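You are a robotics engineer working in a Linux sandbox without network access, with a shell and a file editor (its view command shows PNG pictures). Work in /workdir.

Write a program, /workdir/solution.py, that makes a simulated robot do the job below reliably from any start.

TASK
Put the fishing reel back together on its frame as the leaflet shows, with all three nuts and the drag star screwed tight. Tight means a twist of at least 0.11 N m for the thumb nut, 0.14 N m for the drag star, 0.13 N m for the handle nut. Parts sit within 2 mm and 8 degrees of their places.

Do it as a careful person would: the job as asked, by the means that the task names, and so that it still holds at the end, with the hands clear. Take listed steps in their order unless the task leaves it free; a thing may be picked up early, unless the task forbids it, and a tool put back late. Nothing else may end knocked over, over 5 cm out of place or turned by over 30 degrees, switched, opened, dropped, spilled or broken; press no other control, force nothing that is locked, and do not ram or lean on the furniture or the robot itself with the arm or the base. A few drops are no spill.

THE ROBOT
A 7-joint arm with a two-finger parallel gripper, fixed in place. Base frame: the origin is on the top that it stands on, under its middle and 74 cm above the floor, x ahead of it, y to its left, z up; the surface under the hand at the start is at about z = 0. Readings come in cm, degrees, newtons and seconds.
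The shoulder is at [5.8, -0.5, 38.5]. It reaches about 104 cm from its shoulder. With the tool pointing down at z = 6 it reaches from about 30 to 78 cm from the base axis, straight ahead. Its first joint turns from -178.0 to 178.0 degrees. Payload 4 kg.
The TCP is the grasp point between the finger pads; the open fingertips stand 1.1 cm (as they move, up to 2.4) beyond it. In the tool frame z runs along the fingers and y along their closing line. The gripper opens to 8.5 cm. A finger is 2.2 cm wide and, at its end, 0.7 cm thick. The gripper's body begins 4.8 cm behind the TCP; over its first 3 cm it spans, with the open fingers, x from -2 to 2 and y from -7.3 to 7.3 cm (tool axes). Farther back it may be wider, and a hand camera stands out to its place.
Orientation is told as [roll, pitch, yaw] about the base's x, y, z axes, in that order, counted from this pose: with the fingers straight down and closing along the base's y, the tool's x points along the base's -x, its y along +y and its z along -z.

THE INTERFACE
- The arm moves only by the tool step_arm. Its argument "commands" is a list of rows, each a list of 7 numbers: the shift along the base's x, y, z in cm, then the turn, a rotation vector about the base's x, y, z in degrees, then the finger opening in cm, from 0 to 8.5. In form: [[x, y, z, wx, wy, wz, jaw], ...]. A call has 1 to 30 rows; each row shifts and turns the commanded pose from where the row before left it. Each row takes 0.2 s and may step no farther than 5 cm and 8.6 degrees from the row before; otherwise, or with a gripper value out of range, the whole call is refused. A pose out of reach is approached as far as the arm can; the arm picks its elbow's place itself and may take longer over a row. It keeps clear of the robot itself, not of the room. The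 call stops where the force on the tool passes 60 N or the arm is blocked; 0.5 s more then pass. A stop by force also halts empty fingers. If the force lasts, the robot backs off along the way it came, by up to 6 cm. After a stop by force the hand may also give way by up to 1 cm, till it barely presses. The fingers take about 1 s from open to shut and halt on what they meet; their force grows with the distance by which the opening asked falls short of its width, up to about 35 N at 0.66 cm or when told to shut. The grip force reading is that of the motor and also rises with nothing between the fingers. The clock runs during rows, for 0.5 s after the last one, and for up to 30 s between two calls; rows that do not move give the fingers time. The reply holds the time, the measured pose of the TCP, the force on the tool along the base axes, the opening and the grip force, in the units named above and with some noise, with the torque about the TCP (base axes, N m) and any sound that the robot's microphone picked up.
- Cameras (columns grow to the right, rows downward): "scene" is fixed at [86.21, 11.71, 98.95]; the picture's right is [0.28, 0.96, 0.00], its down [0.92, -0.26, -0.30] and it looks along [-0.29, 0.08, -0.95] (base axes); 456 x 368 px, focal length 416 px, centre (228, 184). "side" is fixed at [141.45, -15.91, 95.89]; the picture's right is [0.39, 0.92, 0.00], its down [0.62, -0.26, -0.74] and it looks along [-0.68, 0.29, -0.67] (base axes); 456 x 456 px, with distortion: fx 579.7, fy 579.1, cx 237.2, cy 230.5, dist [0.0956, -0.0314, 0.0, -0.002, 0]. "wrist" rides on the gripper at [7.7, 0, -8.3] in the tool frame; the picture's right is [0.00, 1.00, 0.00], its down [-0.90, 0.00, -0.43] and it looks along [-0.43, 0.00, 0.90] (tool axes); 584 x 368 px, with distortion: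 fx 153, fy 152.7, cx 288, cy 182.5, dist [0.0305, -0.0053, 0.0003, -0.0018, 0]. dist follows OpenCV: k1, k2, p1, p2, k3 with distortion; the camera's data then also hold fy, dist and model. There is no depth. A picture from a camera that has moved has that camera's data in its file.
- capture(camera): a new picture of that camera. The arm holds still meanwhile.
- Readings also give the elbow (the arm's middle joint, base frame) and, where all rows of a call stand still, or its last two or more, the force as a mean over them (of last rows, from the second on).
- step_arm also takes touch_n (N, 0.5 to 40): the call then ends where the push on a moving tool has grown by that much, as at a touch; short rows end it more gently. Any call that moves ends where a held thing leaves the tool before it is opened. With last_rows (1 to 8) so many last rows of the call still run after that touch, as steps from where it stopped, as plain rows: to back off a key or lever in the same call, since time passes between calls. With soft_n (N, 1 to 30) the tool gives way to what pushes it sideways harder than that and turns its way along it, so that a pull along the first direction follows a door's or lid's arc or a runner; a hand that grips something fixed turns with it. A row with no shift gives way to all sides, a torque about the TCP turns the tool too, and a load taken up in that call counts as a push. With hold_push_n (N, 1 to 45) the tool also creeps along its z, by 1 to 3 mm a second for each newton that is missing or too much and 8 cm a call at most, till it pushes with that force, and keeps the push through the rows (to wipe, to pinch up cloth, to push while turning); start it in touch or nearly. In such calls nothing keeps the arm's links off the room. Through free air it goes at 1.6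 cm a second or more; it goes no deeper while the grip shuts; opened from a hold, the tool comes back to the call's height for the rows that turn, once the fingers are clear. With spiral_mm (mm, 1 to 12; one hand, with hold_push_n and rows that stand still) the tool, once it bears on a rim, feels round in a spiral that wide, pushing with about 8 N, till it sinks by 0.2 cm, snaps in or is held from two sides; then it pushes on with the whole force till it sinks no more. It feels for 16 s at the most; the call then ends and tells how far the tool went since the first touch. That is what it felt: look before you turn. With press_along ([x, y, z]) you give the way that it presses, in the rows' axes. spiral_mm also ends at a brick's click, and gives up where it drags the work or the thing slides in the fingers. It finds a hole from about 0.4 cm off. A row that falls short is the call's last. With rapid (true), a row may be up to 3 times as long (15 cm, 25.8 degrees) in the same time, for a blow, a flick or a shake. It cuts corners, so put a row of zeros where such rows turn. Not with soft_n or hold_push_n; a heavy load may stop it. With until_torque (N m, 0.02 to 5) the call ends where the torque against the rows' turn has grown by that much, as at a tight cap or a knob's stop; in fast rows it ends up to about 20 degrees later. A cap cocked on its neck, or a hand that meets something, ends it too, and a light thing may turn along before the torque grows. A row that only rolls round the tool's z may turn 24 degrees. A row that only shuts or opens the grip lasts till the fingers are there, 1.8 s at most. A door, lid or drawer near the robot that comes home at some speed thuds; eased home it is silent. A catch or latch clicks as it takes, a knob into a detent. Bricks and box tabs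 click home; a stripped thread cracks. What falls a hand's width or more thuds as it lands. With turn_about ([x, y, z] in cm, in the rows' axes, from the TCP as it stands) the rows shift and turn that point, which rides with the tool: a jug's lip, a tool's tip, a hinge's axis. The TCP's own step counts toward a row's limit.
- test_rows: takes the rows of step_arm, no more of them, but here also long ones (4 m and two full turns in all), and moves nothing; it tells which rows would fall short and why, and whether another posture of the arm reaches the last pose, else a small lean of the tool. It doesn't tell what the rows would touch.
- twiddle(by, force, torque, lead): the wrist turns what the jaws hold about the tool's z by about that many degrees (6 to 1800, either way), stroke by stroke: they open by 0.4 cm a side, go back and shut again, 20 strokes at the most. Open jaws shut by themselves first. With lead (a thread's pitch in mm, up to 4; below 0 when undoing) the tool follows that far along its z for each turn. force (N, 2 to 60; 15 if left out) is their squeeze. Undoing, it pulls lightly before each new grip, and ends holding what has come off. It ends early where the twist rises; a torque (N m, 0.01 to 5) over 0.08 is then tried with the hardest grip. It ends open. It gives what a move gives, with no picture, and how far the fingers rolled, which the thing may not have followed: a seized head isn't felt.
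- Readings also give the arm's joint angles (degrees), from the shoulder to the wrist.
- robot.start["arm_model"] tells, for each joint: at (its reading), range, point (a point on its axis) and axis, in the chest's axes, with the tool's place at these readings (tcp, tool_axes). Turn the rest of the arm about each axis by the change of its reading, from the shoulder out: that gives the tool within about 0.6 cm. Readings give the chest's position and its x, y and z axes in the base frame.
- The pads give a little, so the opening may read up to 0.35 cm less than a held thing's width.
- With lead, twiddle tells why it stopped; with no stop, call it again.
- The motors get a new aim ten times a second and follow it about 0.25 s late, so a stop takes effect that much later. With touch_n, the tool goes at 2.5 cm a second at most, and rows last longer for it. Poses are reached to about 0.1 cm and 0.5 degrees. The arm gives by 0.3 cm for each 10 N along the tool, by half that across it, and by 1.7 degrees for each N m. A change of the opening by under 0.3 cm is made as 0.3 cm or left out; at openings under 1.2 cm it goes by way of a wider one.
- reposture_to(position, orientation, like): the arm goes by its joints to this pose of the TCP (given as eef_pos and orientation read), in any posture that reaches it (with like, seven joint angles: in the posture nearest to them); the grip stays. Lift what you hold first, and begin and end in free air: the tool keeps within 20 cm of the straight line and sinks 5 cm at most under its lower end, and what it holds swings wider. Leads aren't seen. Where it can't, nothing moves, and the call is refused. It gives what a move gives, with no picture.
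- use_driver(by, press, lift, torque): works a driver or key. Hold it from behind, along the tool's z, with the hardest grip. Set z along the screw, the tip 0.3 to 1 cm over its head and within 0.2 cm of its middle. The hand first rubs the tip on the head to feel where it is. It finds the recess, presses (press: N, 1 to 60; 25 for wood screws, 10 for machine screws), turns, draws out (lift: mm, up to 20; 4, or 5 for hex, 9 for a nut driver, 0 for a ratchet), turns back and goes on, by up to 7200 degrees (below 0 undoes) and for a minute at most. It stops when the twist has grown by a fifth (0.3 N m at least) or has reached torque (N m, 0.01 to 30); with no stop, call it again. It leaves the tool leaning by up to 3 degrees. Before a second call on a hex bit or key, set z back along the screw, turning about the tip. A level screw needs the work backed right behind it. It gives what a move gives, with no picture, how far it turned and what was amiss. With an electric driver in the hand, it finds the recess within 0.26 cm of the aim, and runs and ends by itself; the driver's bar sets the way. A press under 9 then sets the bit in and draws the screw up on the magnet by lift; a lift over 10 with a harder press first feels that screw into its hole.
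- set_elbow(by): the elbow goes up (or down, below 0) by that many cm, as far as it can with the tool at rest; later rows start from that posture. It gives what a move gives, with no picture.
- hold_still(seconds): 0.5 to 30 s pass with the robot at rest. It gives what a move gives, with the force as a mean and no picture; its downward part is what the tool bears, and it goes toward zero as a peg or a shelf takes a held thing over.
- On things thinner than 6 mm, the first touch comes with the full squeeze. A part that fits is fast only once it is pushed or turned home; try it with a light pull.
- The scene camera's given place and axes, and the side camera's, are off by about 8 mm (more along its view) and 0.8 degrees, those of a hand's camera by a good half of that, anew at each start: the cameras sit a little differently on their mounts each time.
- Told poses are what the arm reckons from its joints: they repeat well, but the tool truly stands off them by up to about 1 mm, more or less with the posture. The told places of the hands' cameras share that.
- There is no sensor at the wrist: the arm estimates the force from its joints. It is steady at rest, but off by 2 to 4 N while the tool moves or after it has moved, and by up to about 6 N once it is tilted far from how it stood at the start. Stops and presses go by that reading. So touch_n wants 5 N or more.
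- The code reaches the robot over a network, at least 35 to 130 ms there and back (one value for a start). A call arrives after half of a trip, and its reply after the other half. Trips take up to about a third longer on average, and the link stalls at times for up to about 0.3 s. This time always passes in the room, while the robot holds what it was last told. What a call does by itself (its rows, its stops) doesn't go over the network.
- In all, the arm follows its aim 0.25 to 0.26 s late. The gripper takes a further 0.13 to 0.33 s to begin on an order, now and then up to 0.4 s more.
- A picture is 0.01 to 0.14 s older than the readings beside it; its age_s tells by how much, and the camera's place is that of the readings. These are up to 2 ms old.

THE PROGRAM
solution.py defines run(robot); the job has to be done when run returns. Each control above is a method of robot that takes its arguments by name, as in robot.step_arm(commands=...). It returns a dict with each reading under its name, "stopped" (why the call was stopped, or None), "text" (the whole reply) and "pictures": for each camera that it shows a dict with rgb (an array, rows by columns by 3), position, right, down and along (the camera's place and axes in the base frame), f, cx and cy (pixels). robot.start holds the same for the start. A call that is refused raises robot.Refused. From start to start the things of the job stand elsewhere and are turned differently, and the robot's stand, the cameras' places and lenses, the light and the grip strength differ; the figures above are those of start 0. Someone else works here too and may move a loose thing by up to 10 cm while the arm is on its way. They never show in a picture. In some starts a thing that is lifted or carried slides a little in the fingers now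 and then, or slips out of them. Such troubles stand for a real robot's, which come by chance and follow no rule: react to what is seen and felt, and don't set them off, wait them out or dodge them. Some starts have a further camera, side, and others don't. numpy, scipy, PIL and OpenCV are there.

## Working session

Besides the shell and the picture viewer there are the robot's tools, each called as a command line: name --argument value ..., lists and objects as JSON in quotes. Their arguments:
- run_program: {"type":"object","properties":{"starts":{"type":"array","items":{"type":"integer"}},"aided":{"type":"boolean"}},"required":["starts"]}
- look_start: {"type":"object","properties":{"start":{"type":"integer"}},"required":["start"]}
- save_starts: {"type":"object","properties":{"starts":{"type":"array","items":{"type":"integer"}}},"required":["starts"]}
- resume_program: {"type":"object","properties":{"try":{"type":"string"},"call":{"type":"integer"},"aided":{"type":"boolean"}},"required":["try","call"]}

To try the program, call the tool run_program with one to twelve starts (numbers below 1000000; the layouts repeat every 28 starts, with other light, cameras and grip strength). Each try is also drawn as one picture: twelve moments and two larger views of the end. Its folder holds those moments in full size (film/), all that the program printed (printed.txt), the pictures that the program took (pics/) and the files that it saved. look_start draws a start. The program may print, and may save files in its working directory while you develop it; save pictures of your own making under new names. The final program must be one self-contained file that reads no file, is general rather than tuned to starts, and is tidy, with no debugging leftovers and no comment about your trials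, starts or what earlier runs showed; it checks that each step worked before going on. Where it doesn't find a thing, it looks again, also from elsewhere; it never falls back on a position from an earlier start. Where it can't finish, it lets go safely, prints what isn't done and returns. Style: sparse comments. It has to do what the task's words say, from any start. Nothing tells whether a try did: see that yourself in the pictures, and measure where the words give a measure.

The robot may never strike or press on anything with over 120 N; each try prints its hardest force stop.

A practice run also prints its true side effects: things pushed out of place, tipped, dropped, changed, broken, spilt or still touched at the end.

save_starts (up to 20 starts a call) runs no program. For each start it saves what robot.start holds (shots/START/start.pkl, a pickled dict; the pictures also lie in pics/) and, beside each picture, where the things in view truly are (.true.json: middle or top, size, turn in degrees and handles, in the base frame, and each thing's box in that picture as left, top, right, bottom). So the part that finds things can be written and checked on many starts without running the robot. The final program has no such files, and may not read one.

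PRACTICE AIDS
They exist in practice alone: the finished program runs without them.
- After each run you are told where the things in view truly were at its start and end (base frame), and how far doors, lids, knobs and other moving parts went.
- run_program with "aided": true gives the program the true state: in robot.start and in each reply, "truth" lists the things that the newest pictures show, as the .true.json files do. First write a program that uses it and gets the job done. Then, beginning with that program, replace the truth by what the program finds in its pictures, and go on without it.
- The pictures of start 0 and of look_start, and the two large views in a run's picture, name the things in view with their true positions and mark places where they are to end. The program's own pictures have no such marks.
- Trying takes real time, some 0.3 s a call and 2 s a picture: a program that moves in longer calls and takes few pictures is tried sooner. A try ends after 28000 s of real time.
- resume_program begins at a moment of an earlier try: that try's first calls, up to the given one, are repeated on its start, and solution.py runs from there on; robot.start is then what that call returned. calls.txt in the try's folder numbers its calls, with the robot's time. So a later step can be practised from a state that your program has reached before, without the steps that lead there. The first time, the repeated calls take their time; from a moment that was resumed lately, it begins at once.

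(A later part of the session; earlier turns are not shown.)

```bash
cd /workdir; cat src/h_job.py
```

```text
# ---------------------------------------------------------------- the job

TOUCH = 8.
STEEPEST = 30       # a part taken with the tool leaning more than this is set down and taken anew
TILTS = 0, -8, 8, -16, 16, -24, 24, -30, 30, -40, 40, -50, 50, -60, 60
HOVER = 1.2


@dataclass
class Grasp:
    """The tool's pose in the part's axes."""
    hold: np.ndarray
    width: float
    opening: float
    direct: bool


def back(tool, by):
    return tool @ pose((0, 0, -by))


def crowding(room):
    return 6 * max(0, 1 - room) ** 2


def bounds(points):
    return np.array([points.min(0), points.max(0)])


class Job(Bench):
    def __init__(self, robot):
        super().__init__(robot)
        self.carried = self.held = None

    def grasps(self, thing):
        """The ways to take hold of a thing, the best first."""
        kind, options, bearing = thing.kind, [], self.arm.bearing(thing.pose[:3, 3])
        for grip in (kind.grip, *kind.spare_grips):
            shifts = (0, -.35, .35) + (-.7, .7) * (1 < grip.width < 4)
            for side, tilt, shift, gap in itertools.product(np.arange(0, 360, grip.period or 15), TILTS, shifts, (.55, .3)):
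                axes = pointing(side, tilt)
                corner = grip.place + rz(side)[:, 0] * (shift - np.sign(tilt) * max(0, 1.1 - abs(tilt) / 30))
                corner[2] = max(corner[2], .07 - thing.pose[2, 3])
                hold = pose(corner + axes @ (1.1 * np.sign(tilt), 0, -fingertip(grip.width)), axes)
                turn = wrap(heading(thing.pose[:3, :3] @ axes[:, 0]) - bearing)
                direct = grip is kind.grip and abs(tilt) <= STEEPEST
                cost = abs(tilt) / 10 + bool(tilt) + 3 * abs(shift) + abs(turn) / 180 + (gap < .5)
                options.append((cost + 5 * (not direct) + 4 * (grip is not kind.grip),
                                Grasp(hold, grip.width, grip.width + 2 * gap, direct)))
        others, ranked = self.obstacles(thing), []
        nearby = others[np.linalg.norm(others - thing.pose[:3, 3], axis=1) < 40]
        for cost, grasp in sorted(options, key=lambda option: option[0]):
            if len(ranked) > 11 and cost > sorted(ranked)[11][0] or ranked and cost > min(ranked)[0] + 3:
                break
            path = [back(thing.pose @ grasp.hold, by) for by in (0, 1.5, 3, 4.5)]
            if all(self.arm.free(tool, .12, opening=grasp.opening, obstacles=nearby) for tool in path[::3]):
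                room = min(self.arm.clearance(tool, grasp.opening, obstacles=nearby) for tool in path)
                if room > .12 and self.arm.clearance(path[0], grasp.opening, obstacles=thing.cloud) > .05:
                    ranked.append((cost + crowding(room), len(ranked), grasp))
        return [grasp for *_, grasp in sorted(ranked)]

    def placing(self, kind, hold, place, lift):
        """The best pose of the part at this place for the hand that brings it down from that much higher."""
        yaws = range(0, 360, kind.symmetry if kind.symmetry > 90 and lift > 1.5 else 15)
        others, opening, options = self.obstacles(self.carried), kind.grip.width + .8, []
        for yaw in yaws:
            goal = place @ flat(0, 0, yaw)
            path = [raised(goal, by) @ hold for by in np.linspace(.3, lift, 4)]
            if all(self.arm.free(tool, .05, opening=opening, obstacles=others) for tool in path):
                room = min(self.arm.clearance(tool, opening, obstacles=others) for tool in path)
                roll = self.arm.solve(path[0])[6]
                options.append((crowding(room) + abs(roll - self.arm.joints[6]) / 900 + (abs(roll) > 165), yaw, goal))
        return min(options)[2] if options else None

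    def seating(self, seat, hold):
        return self.placing(seat.kind, hold, self.frame @ pose(seat.place), seat.entry + HOVER - seat.place[2])

    def locate(self, thing):
        """Looks at the thing from close by, and for it if it has gone; returns the view."""
        for _ in range(3):
            if thing.pose is not None:
                view = self.look(thing.pose[:3, 3] * (1, 1, 0), 18 + thing.kind.face)
                tag('look', thing.kind.name, thing.pose)
                if self.confirm(thing, [view], thing.kind.leans):
                    for other in self.things:
                        if other is not thing and other.kind.grip and not other.fitted and other.pose is not None \
                                and apart(other.pose, thing.pose) < other.kind.radius + 6:
                            self.confirm(other, [view])
                    return view
                self.seek(thing, thing.pose[:3, 3])
            else:
                self.survey([])
        raise Trouble(f'the {thing.kind.name} was not found')

    def take(self, thing, seat):
        """Picks the thing up, and tells whether it can go to its seat as it is held."""
        above = self.locate(thing)
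        grasps = self.grasps(thing)
        if not grasps:
            raise Trouble(f'there is no way to take hold of the {thing.kind.name}')
        grasp = next((g for g in grasps if g.direct and self.seating(seat, g.hold) is not None), None)
        direct, grasp = grasp is not None, grasp or grasps[0]
        log('grasp', thing.kind.name, 'direct', direct, 'tilt', np.degrees(np.arccos(-grasp.hold[2, 2])), 'opening', grasp.opening, 'of', len(grasps), 'r', self.arm.distance(thing.pose[:3, 3]))
        self.arm.grip(grasp.opening)
        self.travel(back(thing.pose @ grasp.hold, 4.5))
        expected = thing.pose
        view = self.picture()
        tag('pre', thing.kind.name, thing.pose)
        if not self.confirm(thing, [view, above]) or apart(thing.pose, expected) > .3:
            raise Trouble(f'the {thing.kind.name} has moved')
        tool = thing.pose @ grasp.hold
        self.arm.settle(back(tool, 4))
        if not self.arm.move(tool, 1., touch_n=TOUCH) and np.linalg.norm(self.arm.tool[:3, 3] - tool[:3, 3]) > .25:
            self.arm.move(back(self.arm.aim, 4))
            raise Trouble(f'the fingers met something at the {thing.kind.name}')
        if abs(self.arm.grip(0) - grasp.width) > .45:
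            self.release(grasp.opening)
            raise Trouble(f'the grip missed the {thing.kind.name}')
        self.carried, self.held = thing, inverse(self.arm.tool) @ thing.pose
        self.feel('grip')
        thing.pose = None
        self.arm.load = bounds(apply(self.held, thing.kind.cloud))
        self.carry(lambda: self.arm.move(raised(self.arm.aim, 1.2), .6))
        return direct

    def feel(self, name):
        """Corrects the pose of the thing in the hand from a picture."""
        view, kind = self.picture(), self.carried.kind
        start = self.arm.tool @ self.held
        tag(name, kind.name, start)
        where = fit([view], kind, start, blurs=(1.5, 1.2, 1) + (BLUR,) * 4)
        log('feel', name, kind.name, (where[:3, 3] - start[:3, 3]) @ self.arm.tool[:3, :3], wrap(heading(where[:3, 0]) - heading(start[:3, 0])), 'score', rating([view], [view.clear], kind, where), 'foot', start[:3, 3])
        if name != 'in':
            self.held = inverse(self.arm.tool) @ where

    def carry(self, motion):
        """Makes a motion and checks that the thing is still in the hand."""
        try:
            motion()
        finally:
            if self.arm.width < .35:
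                thing, self.carried, self.arm.load = self.carried, None, None
                log('DROPPED', thing.kind.name)
                self.lost = self.arm.tool[:3, 3]
                self.seek(thing, self.arm.tool[:3, 3])
                raise Trouble(f'the {thing.kind.name} slipped out')

    def release(self, opening):
        self.arm.grip(opening)
        self.carried = self.arm.load = None
        self.arm.move(raised(self.arm.aim, 1.), 1.)

    def foot(self):
        return (self.arm.tool @ self.held)[2, 3]

    def lower(self, z):
        self.carry(lambda: self.arm.move(raised(self.arm.aim, z - self.foot()), .4, touch_n=TOUCH))

    def set_down(self):
        """Stands the thing on a free spot of the table that the hand reaches well."""
        thing, here, others = self.carried, self.arm.tool[:3, 3], self.obstacles()
        spots = sorted(self.spots, key=lambda spot: np.linalg.norm(spot - here) + 3 * max(0, abs(self.arm.distance(spot) - 48) - 8))
        for spot in spots:
            if np.linalg.norm((others - spot)[:, :2], axis=1).min() > thing.kind.radius + 4 and -50 < self.arm.bearing(spot) < 70:
                goal = self.placing(thing.kind, inverse(self.held), pose(spot), 1.5)
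                if goal is not None:
                    break
        else:
            raise Trouble('there is no free spot on the table')
        log('STAGE', thing.kind.name, spot)
        self.carry(lambda: self.travel(raised(goal, 2.5) @ inverse(self.held)))
        self.lower(-.3)
        thing.pose = goal
        self.release(self.arm.width + 1.1)

    def insert(self, seat):
        """Brings the thing in the hand down to where it rests on its seat, and lets go of it."""
        thing = self.carried
        goal = self.seating(seat, inverse(self.held))
        if goal is None:
            raise Trouble(f'the hand cannot bring the {seat.kind.name} to its seat')
        hover = raised(goal, seat.entry + HOVER - seat.place[2])
        self.carry(lambda: self.travel(hover @ inverse(self.held)))
        for _ in range(3):
            self.feel('hover')
            self.carry(lambda: self.arm.settle(hover @ inverse(self.held)))
            self.lower(seat.rest - .4)
            log('foot', seat.kind.name, self.foot() - seat.rest)
            for _ in range(2):
                if self.foot() > seat.rest + .45:
                    self.arm.feel_round()
                    log('SPIRAL', seat.kind.name, self.foot() - seat.rest)
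                    self.lower(seat.rest - .4)
                    log('foot', seat.kind.name, self.foot() - seat.rest)
            self.feel('in')
            if self.foot() < seat.rest + .45:
                break
            self.carry(lambda: self.arm.move(raised(self.arm.aim, hover[2, 3] - self.foot()), 1.))
        else:
            raise Trouble(f'the {seat.kind.name} did not go on')
        thing.pose, thing.fitted = raised(goal, seat.rest - seat.place[2]), True
        self.release(seat.kind.grip.width + .8)
        self.arm.move(raised(self.arm.aim, 3))
        self.picture()
        tag('after', seat.kind.name, thing.pose)

    def tighten(self, thing, seat):
        grip = seat.kind.grip
        holds = [pose(grip.place + fingertip(grip.width) * UP, pointing(side)) for side in range(0, 360, int(grip.period) or 30)]
        tools = [thing.pose @ hold for hold in holds]
        tools = [tool for tool in tools if (joints := self.arm.solve(tool)) is not None and abs(joints[6]) < 160]
        tool = min(tools, key=lambda tool: np.linalg.norm(spin_of(tool[:3, :3] @ self.arm.tool[:3, :3].T)))
        self.arm.grip(grip.width + 1)
        self.arm.move(raised(tool, 4), 2.)
        self.arm.settle(raised(tool, 2.5))
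        self.arm.move(tool, 1., touch_n=TOUCH)
        self.arm.settle(tool)
        for _ in range(6):
            reply = self.arm.note(self.robot.twiddle(by=720, torque=seat.torque, lead=seat.lead))
            self.arm.aim, self.arm.jaw = self.arm.tool, self.arm.width
            log('twiddled', seat.kind.name, self.arm.tool[2, 3] - tool[2, 3], apart(self.arm.tool, tool), reply['stopped'], reply['wrist_torque'])
            if reply['stopped']:
                break
        thing.pose = raised(thing.pose, seat.place[2] - seat.rest)
        self.arm.move(raised(self.arm.aim, 4), 1.)
        self.picture()
        tag('tight', seat.kind.name, thing.pose)

    def complete(self, seat):
        thing = next(thing for thing in self.things if thing.kind is seat.kind and not thing.fitted)
        for _ in range(8):
            try:
                if self.carried:
                    self.set_down()
                if self.take(thing, seat):
                    self.insert(seat)
                    break
            except Trouble as trouble:
                log('TROUBLE', trouble)
                last = trouble
        else:
            raise last
        if seat.torque:
            self.tighten(thing, seat)


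def run(robot):
    job = Job(robot)
    job.survey(job.find_frame())
    for seat in SEATS:
        job.complete(seat)
```

```bash
cd /workdir; cat src/e_fit.py src/f_search.py
```

```text
FINE = 4
BLUR = .85
CONTRAST = (np.eye(3) - .55 / 3).astype('f4')      # shadows change lightness, so colour counts for more
SLIDES = [(1, 0, 0, 0, 0, 0), (0, 1, 0, 0, 0, 0)]
TURN = [(0, 0, 0, 0, 0, 1)]


def coverage(view, kind, where, window, blur=BLUR):
    """For each pixel of the window, the share of the ground and of each colour's end and side faces."""
    low, size = window
    pixels = ((view.project(apply(where, kind.ends)) - low + .5) * FINE - .5) * 16
    pixels = np.clip(pixels, -2e5, 2e5).round().astype('i4')
    eye, faces = apply(inverse(where), view.place)[2], []
    for solid in kind.solids:
        count, label = len(solid.outline), 1 + 2 * kind.colours.index(solid.colour)
        both, pixels = pixels[:2 * count], pixels[2 * count:]
        nearness = -abs(eye - np.clip(eye, solid.bottom, solid.top))
        if not solid.hole:
            faces.append((nearness, 0, label + 1, cv2.convexHull(both)))
        if nearness:
            faces.append((nearness, 1 + solid.hole, label, both[count:] if eye > solid.top else both[:count]))
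    labels = np.zeros(size[::-1] * FINE, 'u1')
    for _, _, label, outline in sorted(faces, key=lambda face: face[:2]):
        cv2.fillConvexPoly(labels, outline, label, shift=4)
    shares = [cv2.resize(cv2.compare(labels, label, cv2.CMP_EQ), tuple(size), interpolation=cv2.INTER_AREA)
              for label in range(len(kind.palette))]
    return cv2.GaussianBlur(np.dstack(shares).astype('f4') / 255, (0, 0), blur)


def nudged(where, move):
    """The pose shifted, and turned about its own origin."""
    return pose(where[:3, 3] + move[:3], spin(move[3:]) @ where[:3, :3])


class Patch:
    """The pixels of a view on and round a thing, with the colours that explain them best."""

    def __init__(self, view, kind, where, usable=None, ring=2.5, blur=BLUR):
        self.view, self.kind, self.where, self.blur = view, kind, where, blur
        outline = view.project(apply(where, kind.ends))
        bounds = np.array(view.colour.shape[1::-1])
        low = np.clip(np.floor(outline.min(0) - ring - 3), 0, bounds - 2).astype(int)
        high = np.clip(np.ceil(outline.max(0) + ring + 3), low + 2, bounds).astype(int)
        self.window = low, high - low
        crop = np.s_[low[1]:high[1], low[0]:high[0]]
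        shares = coverage(view, kind, where, self.window, blur)
        outside = cv2.distanceTransform((shares[..., 0] > .5).astype('u1'), cv2.DIST_L2, 3)
        weights = np.clip(ring + 1 - outside, 0, 1) * (view.clear if usable is None else usable)[crop]
        self.chosen = weights > 0
        self.weights, self.shares = weights[self.chosen], shares[self.chosen]
        self.pixels = view.colour[crop][self.chosen]
        area = cv2.contourArea(cv2.convexHull(outline.astype('f4')))
        self.seen = (self.weights @ (1 - self.shares[:, 0])) / max((1 - shares[..., 0]).sum(), 1.)
        self.seen *= min(1., cv2.contourArea(cv2.convexHull(np.clip(outline, 0, bounds).astype('f4'))) / max(area, 1.))
        self.trust = self.weights
        for _ in range(3):
            weighted = self.shares.T * self.trust
            self.palette = np.linalg.solve(weighted @ self.shares + .5 * np.eye(len(kind.palette)),
                                           weighted @ self.pixels + .5 * kind.palette)
            self.error = (self.pixels - self.shares @ self.palette) @ CONTRAST
            self.trust = self.weights / (1 + (self.error ** 2).sum(1) / .15 ** 2)

    def slopes(self, moves):
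        """How the pixels change with each move, and the moves scaled to about a third of a pixel."""
        step = .3 / self.view.scale(self.where[:3, 3])
        sizes = np.array([step if any(move[:3]) else np.degrees(step / self.kind.radius) for move in moves])
        change = [np.subtract(*[coverage(self.view, self.kind, nudged(self.where, np.multiply(move, size * way)),
                                         self.window, self.blur)[self.chosen] for way in (1, -1)])
                  @ self.palette @ CONTRAST / (2 * size) for move, size in zip(moves, sizes)]
        return np.array(change)


def fit(views, kind, where, moves=None, blurs=(BLUR,) * 5, masks=None, **options):
    """Moves the thing's pose till its drawing agrees with the views."""
    moves = moves or SLIDES + TURN * bool(kind.symmetry or not upright(where))
    for blur in blurs:
        normal, pull = 1e-3 * np.eye(len(moves)), np.zeros(len(moves))
        for view, mask in zip(views, masks or [None] * len(views)):
            patch = Patch(view, kind, where, mask, blur=blur, **options)
            slopes = patch.slopes(moves)
            normal += np.einsum('apc,p,bpc->ab', slopes, patch.trust, slopes)
            pull += np.einsum('apc,p,pc->a', slopes, patch.trust, patch.error)
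        move = 1.4 * np.linalg.solve(normal, pull) @ moves
        length = np.linalg.norm(move[:3]) + np.radians(np.linalg.norm(move[3:])) * kind.radius
        where = nudged(where, move * min(1, .4 / max(length, 1e-9)))
        if length < .004 and blur == blurs[-1]:
            break
    return where


def misfit(view, kind, where):
    """The mean disagreement of the picture with the thing in its usual colours, from zero to one."""
    patch = Patch(view, kind, where)
    gaps = ((shades(patch.pixels) - shades(patch.shares @ kind.palette)) / (.5, .25, .12)) ** 2
    return 1 - patch.weights @ np.exp(-.5 * gaps.sum(1)) / max(patch.weights.sum(), 1.)


def calibrate(views, frame):
    """The hand camera's mounting error and the frame's pose, from the marks on the frame."""
    mount, sightings = np.zeros(6), []
    guesses = [fit([view], FRAME, frame, blurs=(2.5, 2.5, 2, 1.5, 1.2, 1, 1, 1)) for view in views]
    place = np.r_[frame[:2, 3], heading(frame[:3, 0])]

    def errors(values):
        return np.concatenate([view.correct(values[:6]).project(apply(flat(*values[6:]), mark)) - pixel
                               for view, mark, pixel in sightings] + [values[:6] * .02])

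    for _ in range(2):
        sightings.clear()
        for (view, guess), (kind, mark) in itertools.product(zip(views, guesses), MARKS):
            start = guess @ pose(mark)
            found = fit([view], kind, start, blurs=(1.3,) + (BLUR,) * 5, ring=2)
            if apart(found, start) < .4 and Patch(view, kind, found).seen > .9:
                sightings.append((view, mark, view.project(found[:3, 3])))
        if len(sightings) < 3 * len(views):
            raise Trouble('too few marks of the frame were seen')
        result = least_squares(errors, np.r_[mount, place], loss='cauchy', f_scale=.3)
        mount, place = result.x[:6], result.x[6:]
        guesses = [flat(*place)] * len(views)
        spread = np.median(abs(errors(result.x)))
    if spread > .4:
        raise Trouble('the marks of the frame do not agree')
    frame = min((flat(*place[:2], place[2] + half) for half in (0, 180)),
                key=lambda where: sum(misfit(view, FRAME, where) for view in views))
    return mount, frame, spread, len(sightings)


def spot_leaflet(views, frame):
    """The pose of the leaflet: paper within its sheet's outline and none just outside of it."""
    def border(inset):
        across, up = np.linspace(inset - 21, 21 - inset, 15), np.linspace(inset, 30 - inset, 11)
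        return np.vstack([sheet_points(across, up[[0, -1], None]), sheet_points(across[[0, -1], None], up)])

    papers = [(likeness(shades(view.colour), PAPER, (.45, .13, .06)) - .3) * view.clear for view in views]
    points = np.vstack([border(.5), sheet_points(np.linspace(-18, 18, 9)[:, None], np.linspace(3, 27, 6)), border(-.7)])
    signs = np.r_[np.ones(len(points) - len(border(0))), -np.ones(len(border(0)))]

    def best(xs, ys, yaws):
        offsets = np.array(list(itertools.product(xs, ys, [0])), float)[:, None]
        scores = [sum(view.sample(paper, apply(frame, points @ rz(yaw).T + offsets)) @ signs
                      for view, paper in zip(views, papers)) for yaw in yaws]
        yaw, offset = np.unravel_index(np.argmax(scores), np.shape(scores))
        return *offsets[offset, 0, :2], yaws[yaw], np.max(scores) / len(views)

    x, y, yaw, _ = best(np.arange(-24, 25, 2), np.arange(16, 48, 1.5), np.arange(-45, 46, 5))
    x, y, yaw, score = best(*[middle + np.arange(-5, 6) * step for middle, step in ((x, .4), (y, .3), (yaw, 1))])
    return frame @ flat(x, y, yaw), score


# ---------------------------------------------------------------- finding things

FAIR, POOR = .32, .25


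@dataclass(eq=False)
class Thing:
    kind: Kind
    pose: np.ndarray = None
    fitted: bool = False

    @property
    def cloud(self):
        return apply(self.pose, self.kind.cloud)

    @property
    def pieces(self):
        return [apply(self.pose, solid.ends) for solid in self.kind.solids if not solid.hole]


def masked(view, pieces, thing=None):
    """One where neither the hand nor any of these convex pieces is seen, except those behind the thing."""
    mask = np.ones_like(view.clear)
    for piece in pieces:
        view.cover(mask, piece)
    if thing is not None:
        front = np.zeros_like(mask)
        for piece in thing.pieces:
            view.cover(front, piece, 1)
        reach = np.linalg.norm(thing.pose[:2, 3] - view.place[:2])
        for piece in pieces:
            if np.linalg.norm(piece[:, :2] - view.place[:2], axis=1).min() < reach:
                view.cover(front, piece)
        mask = np.maximum(mask, front)
    return view.clear * cv2.erode(mask, np.ones((3, 3), 'u1'))


def worth(view, places):
    """How well the view shows these places: near and from above is best."""
    sight = view.place - places
    distance = np.linalg.norm(sight, axis=-1)
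    return (sight[..., 2] / distance) ** 2 * (30 / distance) ** 2


def agreement(patch, ground):
    """For each pixel, how well the usual colours explain it under some shading and gloss."""
    palette = np.vstack([np.multiply(ground, .8), patch.kind.palette[1:]])
    shiny = np.r_[0, np.repeat([colour in METALS for colour in patch.kind.colours], 2)]
    side = np.arange(len(palette)) % 2 == 0
    expected = patch.shares @ palette
    shares = patch.shares[..., None]
    doubts = np.hstack([shares * palette * (.3 + .2 * shiny[:, None]), shares * .3 * (shiny * side)[:, None] * TABLE,
                        (1 - shares[:, :1]) * .1 * np.array(PALE), .25 * np.sqrt(shares) * (palette - expected[:, None])])
    spread = np.einsum('pli,plj->pij', doubts, doubts) + (.02 + .04 * expected.max(1))[:, None, None] ** 2 * np.eye(3)
    gaps = patch.pixels - expected
    return np.exp(-.25 * (gaps * np.linalg.solve(spread, gaps[..., None])[..., 0]).sum(1))


def rating(views, masks, kind, where):
    """From zero to one, how well the thing, with table or wood round it, explains the views."""
    inside, around, seen = np.array([0, 1e-3]), np.array([1e-3, 1e-3]), 0.
    for view, mask in zip(views, masks):
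        patch = Patch(view, kind, where, mask, ring=max(2.5, .5 * view.scale(where[:3, 3])))
        agrees = np.maximum(agreement(patch, TABLE), .9 * agreement(patch, np.multiply(WOOD, .8)))
        agrees = np.stack([agrees, np.ones_like(agrees)])
        inside = inside + agrees @ (patch.weights * (1 - patch.shares[:, 0]))
        around = around + agrees @ (patch.weights * patch.shares[:, 0])
        seen = max(seen, patch.seen)
    return inside[0] / inside[1] * around[0] / around[1] * min(1, seen / .7)


def postures(kind, peak, leans):
    """The ways in which the thing may stand or lean with its middle at the peak."""
    yaw, turns = heading(peak[:3, 0]), range(0, 360, 45)
    return ([kind.resting(peak[:3, 3], yaw + turn) for turn in (turns if kind.symmetry == 360 else [0])]
            + [kind.resting(peak[:3, 3], turn, lean) for lean in leans for turn in turns])


def best_fit(views, masks, kind, guesses):
    results = [fit(views[:1], kind, guess, None, (2, 1.5, 1.2, 1), masks) for guess in guesses]
    where = max(results, key=lambda result: rating(views[:1], masks, kind, result))
    where = fit(views, kind, where, None, (1.2, 1, BLUR, BLUR), masks)
    return rating(views, masks, kind, where), where


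def top_view(solids, middle, yaw, half, step):
    mask = np.zeros((2 * round(half / step) + 1,) * 2, 'u1')
    for solid in solids:
        outline = (solid.outline - middle[:2]) @ rz(yaw)[:2, :2].T / step + len(mask) // 2
        cv2.fillConvexPoly(mask, (outline * 16).round().astype('i4'), 1, shift=4)
    return mask


class Search:
    """Looks for things on a square of the table, in the parts of the views that nothing known explains."""
    STEP = .3

    def __init__(self, views, middle, half, pieces):
        self.views, self.masks = views, [masked(view, pieces) for view in views]
        self.places = grid(middle, half, self.STEP, 0.)
        self.shades = [shades(view.colour).astype('f4') for view in views]
        self.worths = [worth(view, self.places).astype('f4') for view in views]
        table = [view.sample(cv2.blur(likeness(shade, TABLE, (.6, .12, .07)), (2, 2)) * view.clear, self.places)
                 for view, shade in zip(views, self.shades)]
        self.bare = np.max(table, 0)

    def open_spots(self):
        """Places with much bare table round them."""
        room = cv2.distanceTransform((cv2.blur(self.bare, (3, 3)) > .4).astype('u1'), cv2.DIST_L2, 5) * self.STEP
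        return list(self.places[::10, ::10][room[::10, ::10] > 7])

    def explain(self, pieces):
        self.masks = [mask * masked(view, pieces) for view, mask in zip(self.views, self.masks)]

    def peaks(self, kind, count=4):
        """Poses where the thing's face has its colour, with bare table round it."""
        face = min(kind.solids, key=lambda solid: solid.hole + abs(solid.top - kind.face))
        faces = [solid for solid in kind.solids if solid.colour == face.colour]
        sums = np.zeros((*self.bare.shape, 2), 'f4')
        for view, shade, mask, weight in zip(self.views, self.shades, self.masks, self.worths):
            image = np.dstack([likeness(shade, face.colour, (.7 if face.colour in METALS else .45, .2, .11)) * mask, mask])
            sums += view.sample(image, self.places + kind.face * UP) * weight[..., None]
        coloured = (sums[..., 0] + .1 * sums[..., 1]) / (sums[..., 1] + .05) * (1.2 - self.bare)
        bare = np.maximum(self.bare, .7 * (sums[..., 1] < .05))
        scores, yaws = [], range(0, kind.symmetry or 1, 15)
        for yaw in yaws:
            outline = top_view(kind.solids, kind.middle, yaw, kind.radius + 1.5, self.STEP)
            gap = cv2.distanceTransform(1 - outline, cv2.DIST_L2, 3) * self.STEP
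            inner = top_view(faces, kind.middle, yaw, kind.radius + 1.5, self.STEP)
            inner, ring = [cv2.filter2D(image, -1, (zone / zone.sum()).astype('f4'))
                           for image, zone in ((coloured, inner), (bare, (gap > .2) & (gap < 1)))]
            scores.append(inner * ring ** 2)
        best, found = np.max(scores, 0), []
        while len(found) < count and best.max() > max(.04, .3 * found[0][0] if found else 0):
            cell = np.unravel_index(best.argmax(), best.shape)
            yaw = yaws[np.argmax([score[cell] for score in scores])]
            found.append((best[cell], flat(*self.places[cell][:2], yaw)))
            cv2.circle(best, tuple(map(int, cell[::-1])), int((kind.radius + .5) / self.STEP), 0, -1)
        return [where for _, where in found]

    def best_views(self, kind, where, count=3):
        cloud = apply(where, kind.cloud)[None]
        values = [worth(view, where[:3, 3]) * view.sample(mask, cloud).mean() ** 2
                  for view, mask in zip(self.views, self.masks)]
        order = [index for index in np.argsort(values)[::-1][:count] if values[index] > .02]
        return [self.views[index] for index in order], [self.masks[index] for index in order]

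    def judge(self, kind, peak, leans):
        views, masks = self.best_views(kind, peak)
        return best_fit(views, masks, kind, postures(kind, peak, leans))

    def assign(self, kinds, leaning=False):
        """Yields the kinds with their poses, the surest first, each on what the others have left."""
        kinds = list(kinds)
        while kinds:
            sought = [*dict.fromkeys(kinds), *[stack for stack in STACKS if set(STACKS[stack]) <= set(kinds)]]
            options = [(kind, *self.judge(kind, peak, kind.leans * leaning))
                       for kind in sought for peak in self.peaks(kind)]
            taken, bar = [], max([FAIR] + [.7 * score for _, score, _ in options])
            for kind, score, where in sorted(options, key=lambda option: -option[1] - .03 * option[0].radius):
                members = STACKS.get(kind, {kind: 0})
                alone = all(apart(where, thing.pose) > thing.kind.radius + .3 for thing in taken)
                if score > bar and alone and set(members) <= set(kinds):
                    taken.append(Thing(kind, where))
                    for member, z in members.items():
                        kinds.remove(member)
                        yield member, raised(where, z), score
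            if not taken:
                return
            self.explain([piece for thing in taken for piece in thing.pieces])
```

```bash
cd /workdir; cat src/g_bench.py; for f in devtail.py ed.py load.py m_main.py build.sh t_hand.py t_truth.py t_plan.py; do echo "--- $f"; cat dev/$f; done; ls runs | tail -20; ls runs/013* | head -40
```

```text
# ---------------------------------------------------------------- the bench

OUTLOOKS = (-30, 9), (-30, -15), (0, -18), (30, -15), (30, 9), (0, 12)
SAFE_HEIGHT = 9.


class Bench:
    """The robot with what it knows of the table."""

    def __init__(self, robot):
        self.robot, self.arm = robot, Arm(robot)
        self.lens = inverse(self.arm.tool) @ View(robot.start['pictures']['wrist']).told
        self.mount = np.zeros(6)
        self.frame = self.leaflet = None
        self.things = [Thing(kind) for kind in [seat.kind for seat in SEATS] + [BLOCK, PEG]]
        self.spots = []

    def picture(self):
        picture = self.robot.capture(camera='wrist')['pictures']['wrist']
        return View(picture, self.mount, self.lens, self.arm.width)

    def known(self, *without):
        things = [Thing(STAND, np.eye(4)), Thing(FRAME, self.frame), Thing(LEAFLET, self.leaflet), *self.things]
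        return [thing for thing in things if thing.pose is not None and thing not in without]

    def obstacles(self, *without):
        return np.vstack([thing.cloud for thing in self.known(*without)])

    def pieces(self, *without):
        return [piece for thing in self.known(*without) for piece in thing.pieces]

    def travel(self, goal):
        self.arm.obstacles = self.obstacles()
        self.arm.travel(goal)

    def viewpoint(self, target, height, side=None):
        """A tool pose that has the camera as nearly over the target as the arm can bring it."""
        self.arm.obstacles = self.obstacles()
        bearing, options = self.arm.bearing(target), []
        side = bearing if side is None else side
        for turn, tilt, pull in itertools.product(range(-180, 180, 30), range(-30, 46, 15), range(-24, 25, 4)):
            axes = pointing(side + turn, tilt)
            eye = target + rz(bearing) @ (pull, 0, height)
            x, y, z = (target - eye) @ axes
            if -.6 * z < x < .12 * z and abs(y) < .8 * z:
                options.append((abs(pull) + abs(tilt) / 6 + abs(turn) / 45, pose(eye - axes @ CAMERA, axes)))
        for _, tool in sorted(options, key=lambda option: option[0]):
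            if self.arm.free(tool, 2.5):
                return tool
        raise Trouble('no place to look from')

    def look(self, target, height, side=None):
        self.travel(self.viewpoint(np.asarray(target, float), height, side))
        return self.picture()

    def find_frame(self):
        """Finds the frame and the leaflet, and corrects the hand camera's mounting on the way."""
        self.arm.floor = 27.5
        self.arm.move(raised(self.arm.aim, max(0, 33 - self.arm.aim[2, 3])))
        spots = [spot_frame(View(picture), (35, 10), 70) for picture in self.robot.start['pictures'].values()]
        targets = [where[:3, 3] for score, where in sorted(spots, key=lambda spot: -spot[0]) if score > .05]
        targets += [self.arm.shoulder * (1, 1, 0) + rz(bearing) @ (50, 0, 0) for bearing in (30, -10, 70, -50)]
        for target in targets:
            score, frame = spot_frame(self.look(target, 42), target, 35)
            if score > .12:
                break
        else:
            raise Trouble('the frame was not found')
        views = [self.look(frame[:3, 3], 42)]
        self.frame, self.arm.floor = spot_frame(views[0], frame[:3, 3], 16)[1], SAFE_HEIGHT
        middle, bearing = self.frame[:3, 3], self.arm.bearing(self.frame[:3, 3])
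        for turn, height, ahead in ((90, 27, -4), (150, 16.5, 0), (75, 16.5, -5), (0, 16.5, 0),
                                    (-75, 16.5, -5), (-150, 16.5, 0), (-90, 27, 4)):
            self.travel(pose(middle + rz(bearing + turn) @ (ahead, 0, height), pointing(bearing + turn)))
            views.append(self.picture())
        self.mount, self.frame, spread, count = calibrate(views[1:], self.frame)
        views = [view.correct(self.mount) for view in views]
        self.leaflet, score = spot_leaflet(views, self.frame)
        log('calibrated', self.mount, self.frame[:2, 3], heading(self.frame[:3, 0]), spread, count, 'leaflet', self.leaflet[:2, 3], heading(self.leaflet[:3, 0]), score)
        return views

    def missing(self):
        return [thing for thing in self.things if thing.pose is None and thing.kind.grip]

    def identify(self, views, middle, half):
        """Gives a pose to each thing that has none and shows in the views."""
        search = Search(views, middle, half, self.pieces())
        for leaning in (False, True):
            wanted = [thing for thing in self.things if thing.pose is None]
            for kind, where, score in search.assign([thing.kind for thing in wanted], leaning):
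                next(thing for thing in wanted if thing.kind is kind and thing.pose is None).pose = where
                log('found', kind.name, where[:3, 3], heading(where[:3, 0]), where[2, 2], score)
            if not self.missing():
                break
        return search

    def survey(self, views):
        """Looks over the whole table, and again from other places while a part is missing."""
        self.arm.floor = SAFE_HEIGHT
        outlooks = [apply(self.frame, (x, y, 0)) for x, y in OUTLOOKS]
        nearer = [self.arm.shoulder * (1, 1, 0) + rz(bearing) @ (reach, 0, 0)
                  for reach, way in ((28, 1), (72, -1)) for bearing in range(-60, 101, 40)[::way]]
        for targets in (outlooks, nearer):
            for target in targets:
                with suppress(Trouble):
                    views.append(self.look(target, 30))
            search = self.identify(views, self.frame[:2, 3], 60)
            self.spots = self.spots or search.open_spots()
            if not self.missing():
                break
        self.arm.floor = 0.

    def seek(self, thing, around):
        """Looks for a thing that is not where it was."""
        log('SEEK', thing.kind.name, around)
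        for other in self.things:
            if other is thing or (other.kind in (PEG, BLOCK) and other.pose is not None
                                  and np.linalg.norm(other.pose[:2, 3] - around[:2]) < 1):
                other.pose = None
        self.arm.floor, target = SAFE_HEIGHT, around * (1, 1, 0)
        views = [self.look(target, 27, self.arm.bearing(target) + turn) for turn in (70, -70)]
        self.identify(views, target, 24)
        self.arm.floor = 0.
        if thing.pose is None:
            self.survey(views)

    def confirm(self, thing, views, leans=()):
        """Refines the thing's pose from close views, and tells whether it is there."""
        under = [other for other in self.things if other.kind in (PEG, BLOCK)]
        masks = [masked(view, self.pieces(thing, *under), thing) for view in views]
        peak = pose(np.r_[apply(thing.pose, thing.kind.middle)[:2], 0])
        guesses = [thing.pose] + postures(thing.kind, peak, leans)[1:] * bool(leans)
        score, where = best_fit(views, masks, thing.kind, guesses)
        score = min(score, rating(views[:1], masks, thing.kind, where))
        log('confirm', thing.kind.name, where[:3, 3], 'moved', apart(where, thing.pose), 'up', where[2, 2], 'score', score)
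        if score > POOR:
            thing.pose = where
        return score > POOR
--- devtail.py

# ======== development harness (not part of the final program)
import pickle as _pk, time as _tm, traceback as _tb
np.set_printoptions(precision=2, suppress=True, linewidth=200)
_LOG = open('log.txt', 'w'); _T0 = _tm.time(); _REC = []; _NOW = [0., 0]; _TRUTH = []
def log(*a):
    print(f'[{_NOW[0]:.0f}s #{_NOW[1]} p{len(_REC)} r{_tm.time()-_T0:.0f}]', *[round(float(x), 3) if isinstance(x, (float, np.floating)) else x for x in a], file=_LOG, flush=True)
def tag(*a):
    if _REC: _REC[-1].setdefault('tags', []).append(a)
_SKIP = ('t:','eef_pos','orientation','force','wrist_torque','gripper_w','grip_force','joint','elbow','chest')
class Proxy:
    def __init__(s, robot):
        s._r = robot; s.start = robot.start; s.Refused = robot.Refused; s.last = robot.start
        _TRUTH[:] = robot.start.get('truth', [])
    def __getattr__(s, name):
        f = getattr(s._r, name)
        def call(**k):
            try: r = f(**k)
            except s._r.Refused as e:
                log('   .', name, 'REFUSED', str(e)[:200]); raise
            _NOW[1] += 1
            if 't' in r: _NOW[0] = r['t']
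            if name == 'capture':
                p = dict(r['pictures'][k['camera']]); p['rgb'] = cv2.imencode('.png', p['rgb'])[1]
                _REC.append(dict(pic=p, truth=r.get('truth'), width=s.last['gripper_width'], call=_NOW[1], joints=s.last['joint angles']))
                _TRUTH[:] = r.get('truth') or []
            elif 'eef_pos' in r:
                s.last = r
                t = [l for l in r['text'].split('\n') if not l.startswith(_SKIP)]
                o = {a: b for a, b in k.items() if a not in ('commands', 'position', 'orientation', 'like')}
                log('   .', name[:4], len(k.get('commands', ())), o or '', 'p', r['eef_pos'], 'o', r['orientation'], 'F', r['force'], 'w', r['gripper_width'], 'g', r['grip_force'], 'q', [round(x) for x in r['joint angles']], t or '')
            return r
        return call
def run(robot):
    try: dev_main(Proxy(robot))
    except Exception:
        log(_tb.format_exc()); print('EXC', _tb.format_exc()[-300:])
    finally:
        _pk.dump(dict(rec=_REC, start={k: v for k, v in robot.start.items()}, extra=globals().get('EXTRA')), open('rec.pkl', 'wb'))
--- ed.py
def edit(path,*pairs):
    s=open(path).read()
    for a,b in pairs:
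        assert a in s,(path,a)
        s=s.replace(a,b)
    open(path,'w').write(s)
def between(path,a,b,new):
    s=open(path).read(); i=s.index(a); j=s.index(b,i) if b else len(s)
    open(path,'w').write(s[:i]+new+s[j:])
--- load.py
import sys,pickle,json,time,glob,os
for f in sorted(glob.glob('/workdir/src/[a-y]_*.py')): exec(compile(open(f).read(),f,'exec'))
sys.path.insert(0,'/workdir/dev')
from v import tile
np.set_printoptions(precision=3,suppress=True,linewidth=180)
def start(i): return pickle.load(open(f'/workdir/shots/{i}/start.pkl','rb'))
class Fake:
    def __init__(s,i): s.start=start(i)
def tool_of(r): return pose(r['eef_pos'],Rotation.from_euler('xyz',r['orientation'],degrees=True).as_matrix()@TOOL_DOWN)
def bgr(c): return np.ascontiguousarray(np.clip(c*np.array([112,138,148]),0,255).astype('u1')[...,::-1])
def zoom(v,c,half,k,img=None):
    im=bgr(v.colour if img is None else img); M=np.array([[k,0,-k*(c[0]-half)],[0,k,-k*(c[1]-half)]],float)
    return cv2.warpAffine(im,M,(int(2*half*k),int(2*half*k)),flags=cv2.INTER_CUBIC),lambda uv:((uv-(np.array(c)-half))*k)
def poly(im,pts,col=(0,255,0)): cv2.polylines(im,[(np.asarray(pts)*16).round().astype('i4')],True,col,1,cv2.LINE_AA,4)
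def log(*a): print(*a)
def tag(*a): pass
KINDS={k.name: k for k in (SPOOL, PLATE, PINION, GEAR, WASHER, SLEEVE, COVER, THUMB_NUT, STAR, HANDLE, HANDLE_NUT, BLOCK, PEG)}
def true_pose(t):
    w = flat(*t['centre'][:2], t['yaw'], t['foot_top_z'][0])
    return w @ flat(0, .4) if t['name'] in ('bridge plate','side cover') else w
class Run:
        d=pickle.load(open(f'/workdir/runs/{path}/rec.pkl','rb')); s.rec=d['rec']; s.start=d['start']; s.x=d['extra']; s.path=path
        s.lens=inverse(tool_of(s.start))@View(s.start['pictures']['wrist']).told
    def view(s,i):
        r=s.rec[i]; p=dict(r['pic']); p['rgb']=cv2.imdecode(p['rgb'],1)
        v=View(p,s.x.get('mount',np.zeros(6)),s.lens,r['width']); v.truth=r['truth']; v.tags=r.get('tags',[]); v.index=i
        return v
    def tagged(s,t,name=None): return [i for i,r in enumerate(s.rec) if any(g[0]==t and (name is None or g[1]==name) for g in r.get('tags',[]))]
DATA=[f'012_start{i}' for i in (0,2,3,4,7,9,11,16,22,24,26,27)]

D13=[f'013_start{i}' for i in (1,5,6,8,10,12,13,14,15,17,19,26)]
def truth_of(v,k,near):
    ts=[t for t in v.truth or [] if t['name']==k.name]
    if not ts: return None
    t=min(ts,key=lambda t:np.linalg.norm(true_pose(t)[:3,3]-near[:3,3])); return true_pose(t),t
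--- m_main.py

EXTRA = {}
def dev_main(robot):
    job = Job(robot); EXTRA.update(lens=job.lens)
    views = job.find_frame(); EXTRA.update(mount=job.mount, frame=job.frame, leaflet=job.leaflet)
    job.survey(views)
    for seat in SEATS:
        job.complete(seat); log('DONE', seat.kind.name)
    job.arm.move(raised(job.arm.aim, 8))
    print('all done')
--- build.sh
#!/bin/bash
# build.sh MAIN : development build
cd /workdir; cat src/[a-y]_*.py | sed 's/^def run(robot)/def real_run(robot)/' > solution.py; cat dev/devtail.py dev/$1 >> solution.py; python -m py_compile solution.py
--- t_hand.py
exec(open('/workdir/dev/load.py').read())
# t_hand.py tag run... : in-hand crops with the fitted model under them
def panel(v,k,w,size=196):
    p=Patch(v,k,w); low,sz=p.window; sh=coverage(v,k,w,p.window)
    img=v.colour.copy(); img[low[1]:low[1]+sz[1],low[0]:low[0]+sz[0]]=sh@p.palette; img*=(.4+.6*v.clear[...,None])
    c=low+sz/2; half=max(max(sz)/2,28); kk=size/2/half
    return np.vstack([zoom(v,c,half,kk)[0][:size-1,:size-1],zoom(v,c,half,kk,img)[0][:size-1,:size-1]])
if __name__=='__main__':
    ims=[]
    for d in sys.argv[2:]:
        r=Run(d)
        for i in r.tagged(sys.argv[1]):
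            v=r.view(i); g=v.tags[0]; k=KINDS[g[1]]; ims.append(panel(v,k,g[2]))
    cv2.imwrite('pics/m.png',tile(ims,6))
--- t_truth.py
exec(open('/workdir/dev/load.py').read())
r=Run(sys.argv[1]); name=sys.argv[2]; last=None
for i,x in enumerate(r.rec):
    ts=[(t['centre'],t['yaw'],t['tilt'],t['foot_top_z']) for t in x['truth'] or [] if t['name']==name]
    g=[g[:2] for g in x.get('tags',[])]
    if ts!=last and (ts or g and g[0][1]==name): print(i,x['call'],g,ts)
    if ts: last=ts
--- t_plan.py
exec(open('/workdir/dev/load.py').read())
for d in sys.argv[1:] or DATA:
    r=Run(d); i=int(d[9:]); j=Job(Fake(i)); j.frame,j.leaflet=r.x['frame'],r.x['leaflet']
    T=[]
    for x in r.rec[9:15]:
        for t in x['truth']:
            if not any(u['name']==t['name'] and np.linalg.norm(np.subtract(u['centre'],t['centre']))<1 for u in T): T.append(t)
    for t in T:
        if t['name'] in KINDS: next(h for h in j.things if h.kind is KINDS[t['name']] and h.pose is None).pose=true_pose(t)
    out=[]
    for seat,th in zip(SEATS,j.things):
        t0=time.time(); G=j.grasps(th); t1=time.time(); g=next((g for g in G if g.direct and j.seating(seat,g.hold) is not None),None); t2=time.time()
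        h=g or (G[0] if G else None)
        out.append(f"{seat.kind.name.split()[-1]}:"+('NONE' if not G else f"{np.degrees(np.arccos(-h.hold[2,2])):.0f}{'' if g else 'S'}")+(f'({t1-t0:.0f}+{t2-t1:.0f}s)' if t2-t0>3 else ''))
        th.pose=j.frame@pose(seat.place); th.fitted=True
    print(i,' '.join(out),flush=True)
012_start22
012_start24
012_start26
012_start27
012_start3
012_start4
012_start7
012_start9
013_start1
013_start10
013_start12
013_start13
013_start14
013_start15
013_start17
013_start19
013_start26
013_start5
013_start6
013_start8
runs/013_start1:
calls.txt
film
film.png
log.txt
pics
printed.txt
rec.pkl
solution.py

runs/013_start10:
calls.txt
film
film.png
log.txt
pics
printed.txt
rec.pkl
solution.py

runs/013_start12:
calls.txt
film
film.png
log.txt
pics
printed.txt
rec.pkl
solution.py

runs/013_start13:
calls.txt
film
film.png
log.txt
pics
printed.txt
rec.pkl
solution.py
```

```bash
cd /workdir; grep -n "DONE thumb" runs/013_start1/log.txt; awk '/DONE thumb/{c++} c>=2' runs/013_start1/log.txt | cut -c1-230 | head -50; python dev/t_truth.py 013_start1 "drag star" | cut -c1-200
```

```text
358:[681s #326 p73 r1242] DONE thumb nut
402:[902s #364 p80 r1631] DONE thumb nut
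[902s #364 p80 r1631] DONE thumb nut
[908s #365 p80 r1636]    . repo 0  p [22.74, 9.61, 10.82] o [-0.1, 29.7, -52.6] F [-1.2, 0.2, 0.4] w 2.65 g 0.0 q [-3, 43, 3, 142, -56, 28, -169] 
[909s #366 p80 r1636]    . step 1  p [22.74, 9.61, 7.77] o [-0.1, 29.8, -52.6] F [-0.9, 1.7, 0.5] w 2.65 g 0.0 q [-8, 50, -3, 141, -63, 21, -162] 
[909s #367 p81 r1638] confirm drag star [18.13  9.12  0.  ] moved 0.102 up 1.0 score 0.716
[909s #367 p81 r1638] grasp drag star direct True tilt 24.0 opening 5.28 of 14 r 15.17
[911s #368 p81 r1640]    . step 1  p [22.74, 9.61, 7.79] o [0.0, 29.8, -52.6] F [-1.0, 1.5, 0.8] w 5.24 g 0.0 q [-8, 50, -3, 141, -63, 21, -162] ['mean force: [-1.02, 1.49, 0.65]']
[921s #369 p81 r1648]    . repo 0  p [19.24, 10.83, 9.77] o [0.2, -24.0, -124.3] F [-0.4, -0.4, -0.5] w 5.24 g 0.0 q [46, 43, 0, 136, 9, 26, 0] 
[921s #370 p81 r1649]    . step 1  p [19.27, 10.77, 6.72] o [0.3, -24.2, -124.4] F [-0.1, 0.4, -0.3] w 5.24 g 0.1 q [47, 49, 1, 135, 10, 20, 0] 
[921s #371 p82 r1651] confirm drag star [18.01  9.14  0.  ] moved 0.119 up 1.0 score 0.713
[922s #372 p82 r1652]    . step 1  p [18.98, 10.61, 6.33] o [0.3, -24.0, -123.9] F [1.0, 0.0, -0.4] w 5.24 g 0.0 q [48, 49, 1, 136, 10, 19, 0] 
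[923s #373 p82 r1653]    . step 1  p [19.13, 10.73, 6.25] o [-0.2, -24.2, -123.6] F [-0.3, -1.1, -1.3] w 5.24 g 0.1 q [47, 49, 1, 135, 10, 19, 0] 
[924s #374 p82 r1653]    . step 1  p [18.93, 10.59, 6.33] o [0.0, -23.7, -124.2] F [0.4, -1.1, -0.3] w 5.24 g 0.1 q [47, 49, 1, 136, 10, 18, 0] 
[925s #375 p82 r1654]    . step 1  p [19.05, 10.69, 6.35] o [0.0, -23.8, -123.6] F [0.4, -1.1, -0.2] w 5.24 g 0.1 q [47, 49, 1, 136, 10, 19, 0] 
[927s #376 p82 r1656]    . step 4 {'touch_n': 8.0} p [18.12, 9.33, 2.68] o [0.0, -23.9, -123.6] F [0.4, -0.6, 0.4] w 5.24 g 0.0 q [48, 57, 3, 138, 11, 9, -1] 
[929s #377 p82 r1660]    . step 1  p [18.1, 9.18, 3.27] o [-0.2, -24.2, -123.6] F [-0.4, -0.4, 16.3] w 2.44 g 20.9 q [48, 56, 3, 138, 11, 11, 0] ['mean force: [-0.07, -0.33, 11.55]']
[932s #378 p82 r1662]    . step 1  p [18.12, 9.28, 3.52] o [-0.1, -23.9, -123.5] F [-0.6, -0.2, -0.5] w 5.28 g 0.1 q [48, 55, 3, 138, 11, 11, 0] ['mean force: [-0.71, -0.07, -0.39]']
[933s #379 p82 r1664]    . step 1  p [18.13, 9.39, 3.61] o [-0.1, -23.9, -123.5] F [-0.7, 0.2, 0.6] w 5.28 g 0.1 q [48, 55, 3, 138, 11, 11, -1] 
[933s #379 p82 r1664] TROUBLE the grip missed the drag star
[934s #380 p82 r1665]    . step 1  p [18.89, 10.37, 6.42] o [-0.1, -23.8, -123.5] F [0.1, -0.9, -2.0] w 5.28 g 0.1 q [47, 49, 1, 136, 10, 18, 0] 
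[944s #381 p82 r1673]    . repo 0  p [22.7, 9.53, 10.72] o [-0.1, 30.0, -52.8] F [-1.2, 0.3, -0.1] w 5.28 g 0.2 q [-5, 44, 2, 142, -56, 28, -170] 
[945s #382 p82 r1673]    . step 1  p [22.69, 9.51, 7.81] o [-0.1, 30.0, -52.8] F [-1.3, 0.4, -0.2] w 5.28 g 0.0 q [-8, 50, -2, 141, -63, 22, -162] 
[945s #383 p83 r1674] confirm drag star [18.75  8.68  0.  ] moved 0.867 up 1.0 score 0.609
[945s #383 p83 r1675] grasp drag star direct True tilt 24.0 opening 5.28 of 13 r 15.424
[947s #384 p83 r1677]    . step 1  p [22.68, 9.52, 7.8] o [-0.1, 30.0, -52.8] F [-1.2, 0.8, 0.2] w 5.28 g 0.0 q [-8, 50, -2, 141, -63, 22, -162] ['mean force: [-1.47, 0.72, 0.04]']
[956s #385 p83 r1684]    . repo 0  p [19.84, 10.42, 9.74] o [0.2, -24.1, -123.5] F [-0.8, -0.9, 0.5] w 5.28 g 0.1 q [45, 43, -1, 136, 12, 26, -1] 
[957s #386 p83 r1684]    . step 1  p [19.84, 10.33, 6.73] o [0.2, -24.2, -123.5] F [0.7, -0.9, 0.6] w 5.28 g 0.0 q [45, 49, 0, 135, 13, 20, -2] 
[957s #387 p84 r1685] confirm drag star [18.61  8.68  0.  ] moved 0.147 up 1.0 score 0.706
[958s #388 p84 r1686]    . step 1  p [19.59, 10.22, 6.3] o [0.3, -24.0, -125.0] F [-0.4, -1.1, 0.4] w 5.28 g 0.0 q [45, 49, 1, 136, 12, 19, -2] 
[959s #389 p84 r1687]    . step 1  p [19.73, 10.21, 6.31] o [-0.2, -24.2, -124.7] F [-0.4, -2.0, -0.4] w 5.28 g 0.1 q [44, 49, 0, 135, 12, 20, -1] 
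[960s #390 p84 r1687]    . step 1  p [19.65, 10.13, 6.27] o [-0.1, -23.8, -124.8] F [-0.1, -0.7, 0.0] w 5.28 g 0.1 q [44, 49, 0, 136, 12, 19, -2] 
[960s #391 p84 r1688]    . step 1  p [19.62, 10.11, 6.25] o [-0.1, -23.8, -124.8] F [-0.6, -0.7, -0.1] w 5.28 g 0.0 q [44, 49, 0, 136, 12, 19, -2] 
[962s #392 p84 r1689]    . step 4 {'touch_n': 8.0} p [18.72, 8.78, 2.73] o [-0.1, -23.9, -124.8] F [0.5, 0.8, 0.3] w 5.28 g 0.1 q [46, 57, 3, 137, 14, 10, -2] 
[965s #393 p84 r1691]    . step 1  p [18.61, 8.73, 3.26] o [0.3, -24.2, -125.2] F [1.9, -1.1, 15.5] w 2.44 g 18.1 q [46, 56, 3, 138, 13, 11, -2] ['mean force: [1.66, -0.4, 11.6]']
[968s #394 p84 r1695]    . step 1  p [18.58, 8.67, 3.51] o [0.4, -24.3, -125.3] F [0.8, -0.1, -1.2] w 5.24 g 0.0 q [46, 55, 3, 138, 13, 11, -3] ['mean force: [0.53, -0.28, -1.1]']
[968s #395 p84 r1695]    . step 1  p [18.7, 8.88, 3.64] o [0.1, -23.9, -125.2] F [-1.5, -2.1, -1.6] w 5.24 g 0.0 q [46, 55, 2, 138, 13, 11, -2] 
[968s #395 p84 r1695] TROUBLE the grip missed the drag star
[970s #396 p84 r1697]    . step 1  p [18.67, 8.87, 6.68] o [0.2, -23.8, -125.2] F [-0.9, -1.2, -0.1] w 5.24 g 0.0 q [45, 49, 2, 139, 13, 16, -2] 
[979s #397 p84 r1704]    . repo 0  p [23.31, 8.83, 10.77] o [0.1, 30.3, -55.2] F [-1.3, 1.2, -0.2] w 5.24 g 0.1 q [-7, 44, 3, 141, -55, 29, -170] 
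[980s #398 p84 r1705]    . step 1  p [23.23, 8.86, 7.76] o [0.1, 30.3, -55.2] F [-1.8, 0.9, 0.0] w 5.24 g 0.1 q [-10, 50, -2, 141, -63, 23, -162] 
[980s #399 p85 r1706] confirm drag star [18.2   8.88  0.  ] moved 0.46 up 1.0 score 0.696
[980s #399 p85 r1707] grasp drag star direct True tilt 24.0 opening 5.28 of 14 r 15.082
[982s #400 p85 r1708]    . step 1  p [23.23, 8.87, 7.79] o [0.1, 30.3, -55.2] F [-2.1, 0.8, 0.2] w 5.24 g 0.0 q [-10, 50, -2, 141, -63, 23, -162] ['mean force: [-1.97, 0.88, -0.07]']
[992s #401 p85 r1717]    . repo 0  p [19.35, 10.55, 6.76] o [0.0, -24.1, -125.3] F [-0.1, -0.9, -1.7] w 5.24 g 0.1 q [45, 48, 0, 136, 12, 20, -2] 
[992s #402 p86 r1718] confirm drag star [18.11  8.93  0.  ] moved 0.096 up 1.0 score 0.71
[992s #403 p86 r1719]    . step 1  p [19.15, 10.42, 6.3] o [0.1, -24.1, -125.4] F [-0.5, 0.9, -0.2] w 5.24 g 0.0 q [45, 49, 0, 136, 12, 19, -2] 
[995s #404 p86 r1721]    . step 4 {'touch_n': 8.0} p [18.24, 9.03, 2.68] o [0.1, -24.1, -125.4] F [0.4, -0.6, -0.4] w 5.24 g 0.0 q [46, 57, 2, 137, 12, 10, -3] 
[997s #405 p86 r1724]    . step 1  p [18.14, 8.96, 3.31] o [0.1, -24.6, -125.3] F [0.2, -0.7, 17.4] w 2.39 g 21.4 q [46, 56, 2, 137, 12, 11, -3] ['mean force: [-0.11, -0.81, 11.87]']
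[1000s #406 p86 r1726]    . step 1  p [18.19, 9.04, 3.52] o [0.1, -24.5, -125.3] F [0.4, -0.7, -0.9] w 5.24 g 0.1 q [46, 55, 2, 138, 12, 12, -3] ['mean force: [0.42, -0.63, -0.97]']
[1000s #407 p86 r1727]    . step 1  p [18.19, 9.13, 3.64] o [-0.2, -24.0, -125.2] F [-0.3, -1.4, -0.9] w 5.24 g 0.0 q [46, 55, 2, 138, 12, 11, -2] 
[1000s #407 p86 r1727] TROUBLE the grip missed the drag star
0 3 [] [([18.1, 9.2, 0.5], -4.0, 0, [0.0, 0.9])]
82 383 [('look', 'drag star')] [([18.7, 8.7, 0.5], -5.0, 0, [0.0, 0.9])]
84 399 [('look', 'drag star')] [([18.2, 8.9, 0.5], -6.0, 0, [0.0, 0.9])]
86 410 [('look', 'drag star')] [([18.1, 8.9, 0.5], -7.0, 0, [0.0, 0.9])]
88 424 [('look', 'drag star')] [([18.6, 8.2, 0.5], -7.0, 0, [0.0, 0.9])]
90 438 [('look', 'drag star')] [([18.0, 8.5, 0.5], -8.0, 0, [0.0, 0.9])]
92 452 [('look', 'drag star')] [([17.9, 8.4, 0.5], -9.0, 0, [0.0, 0.9])]
```

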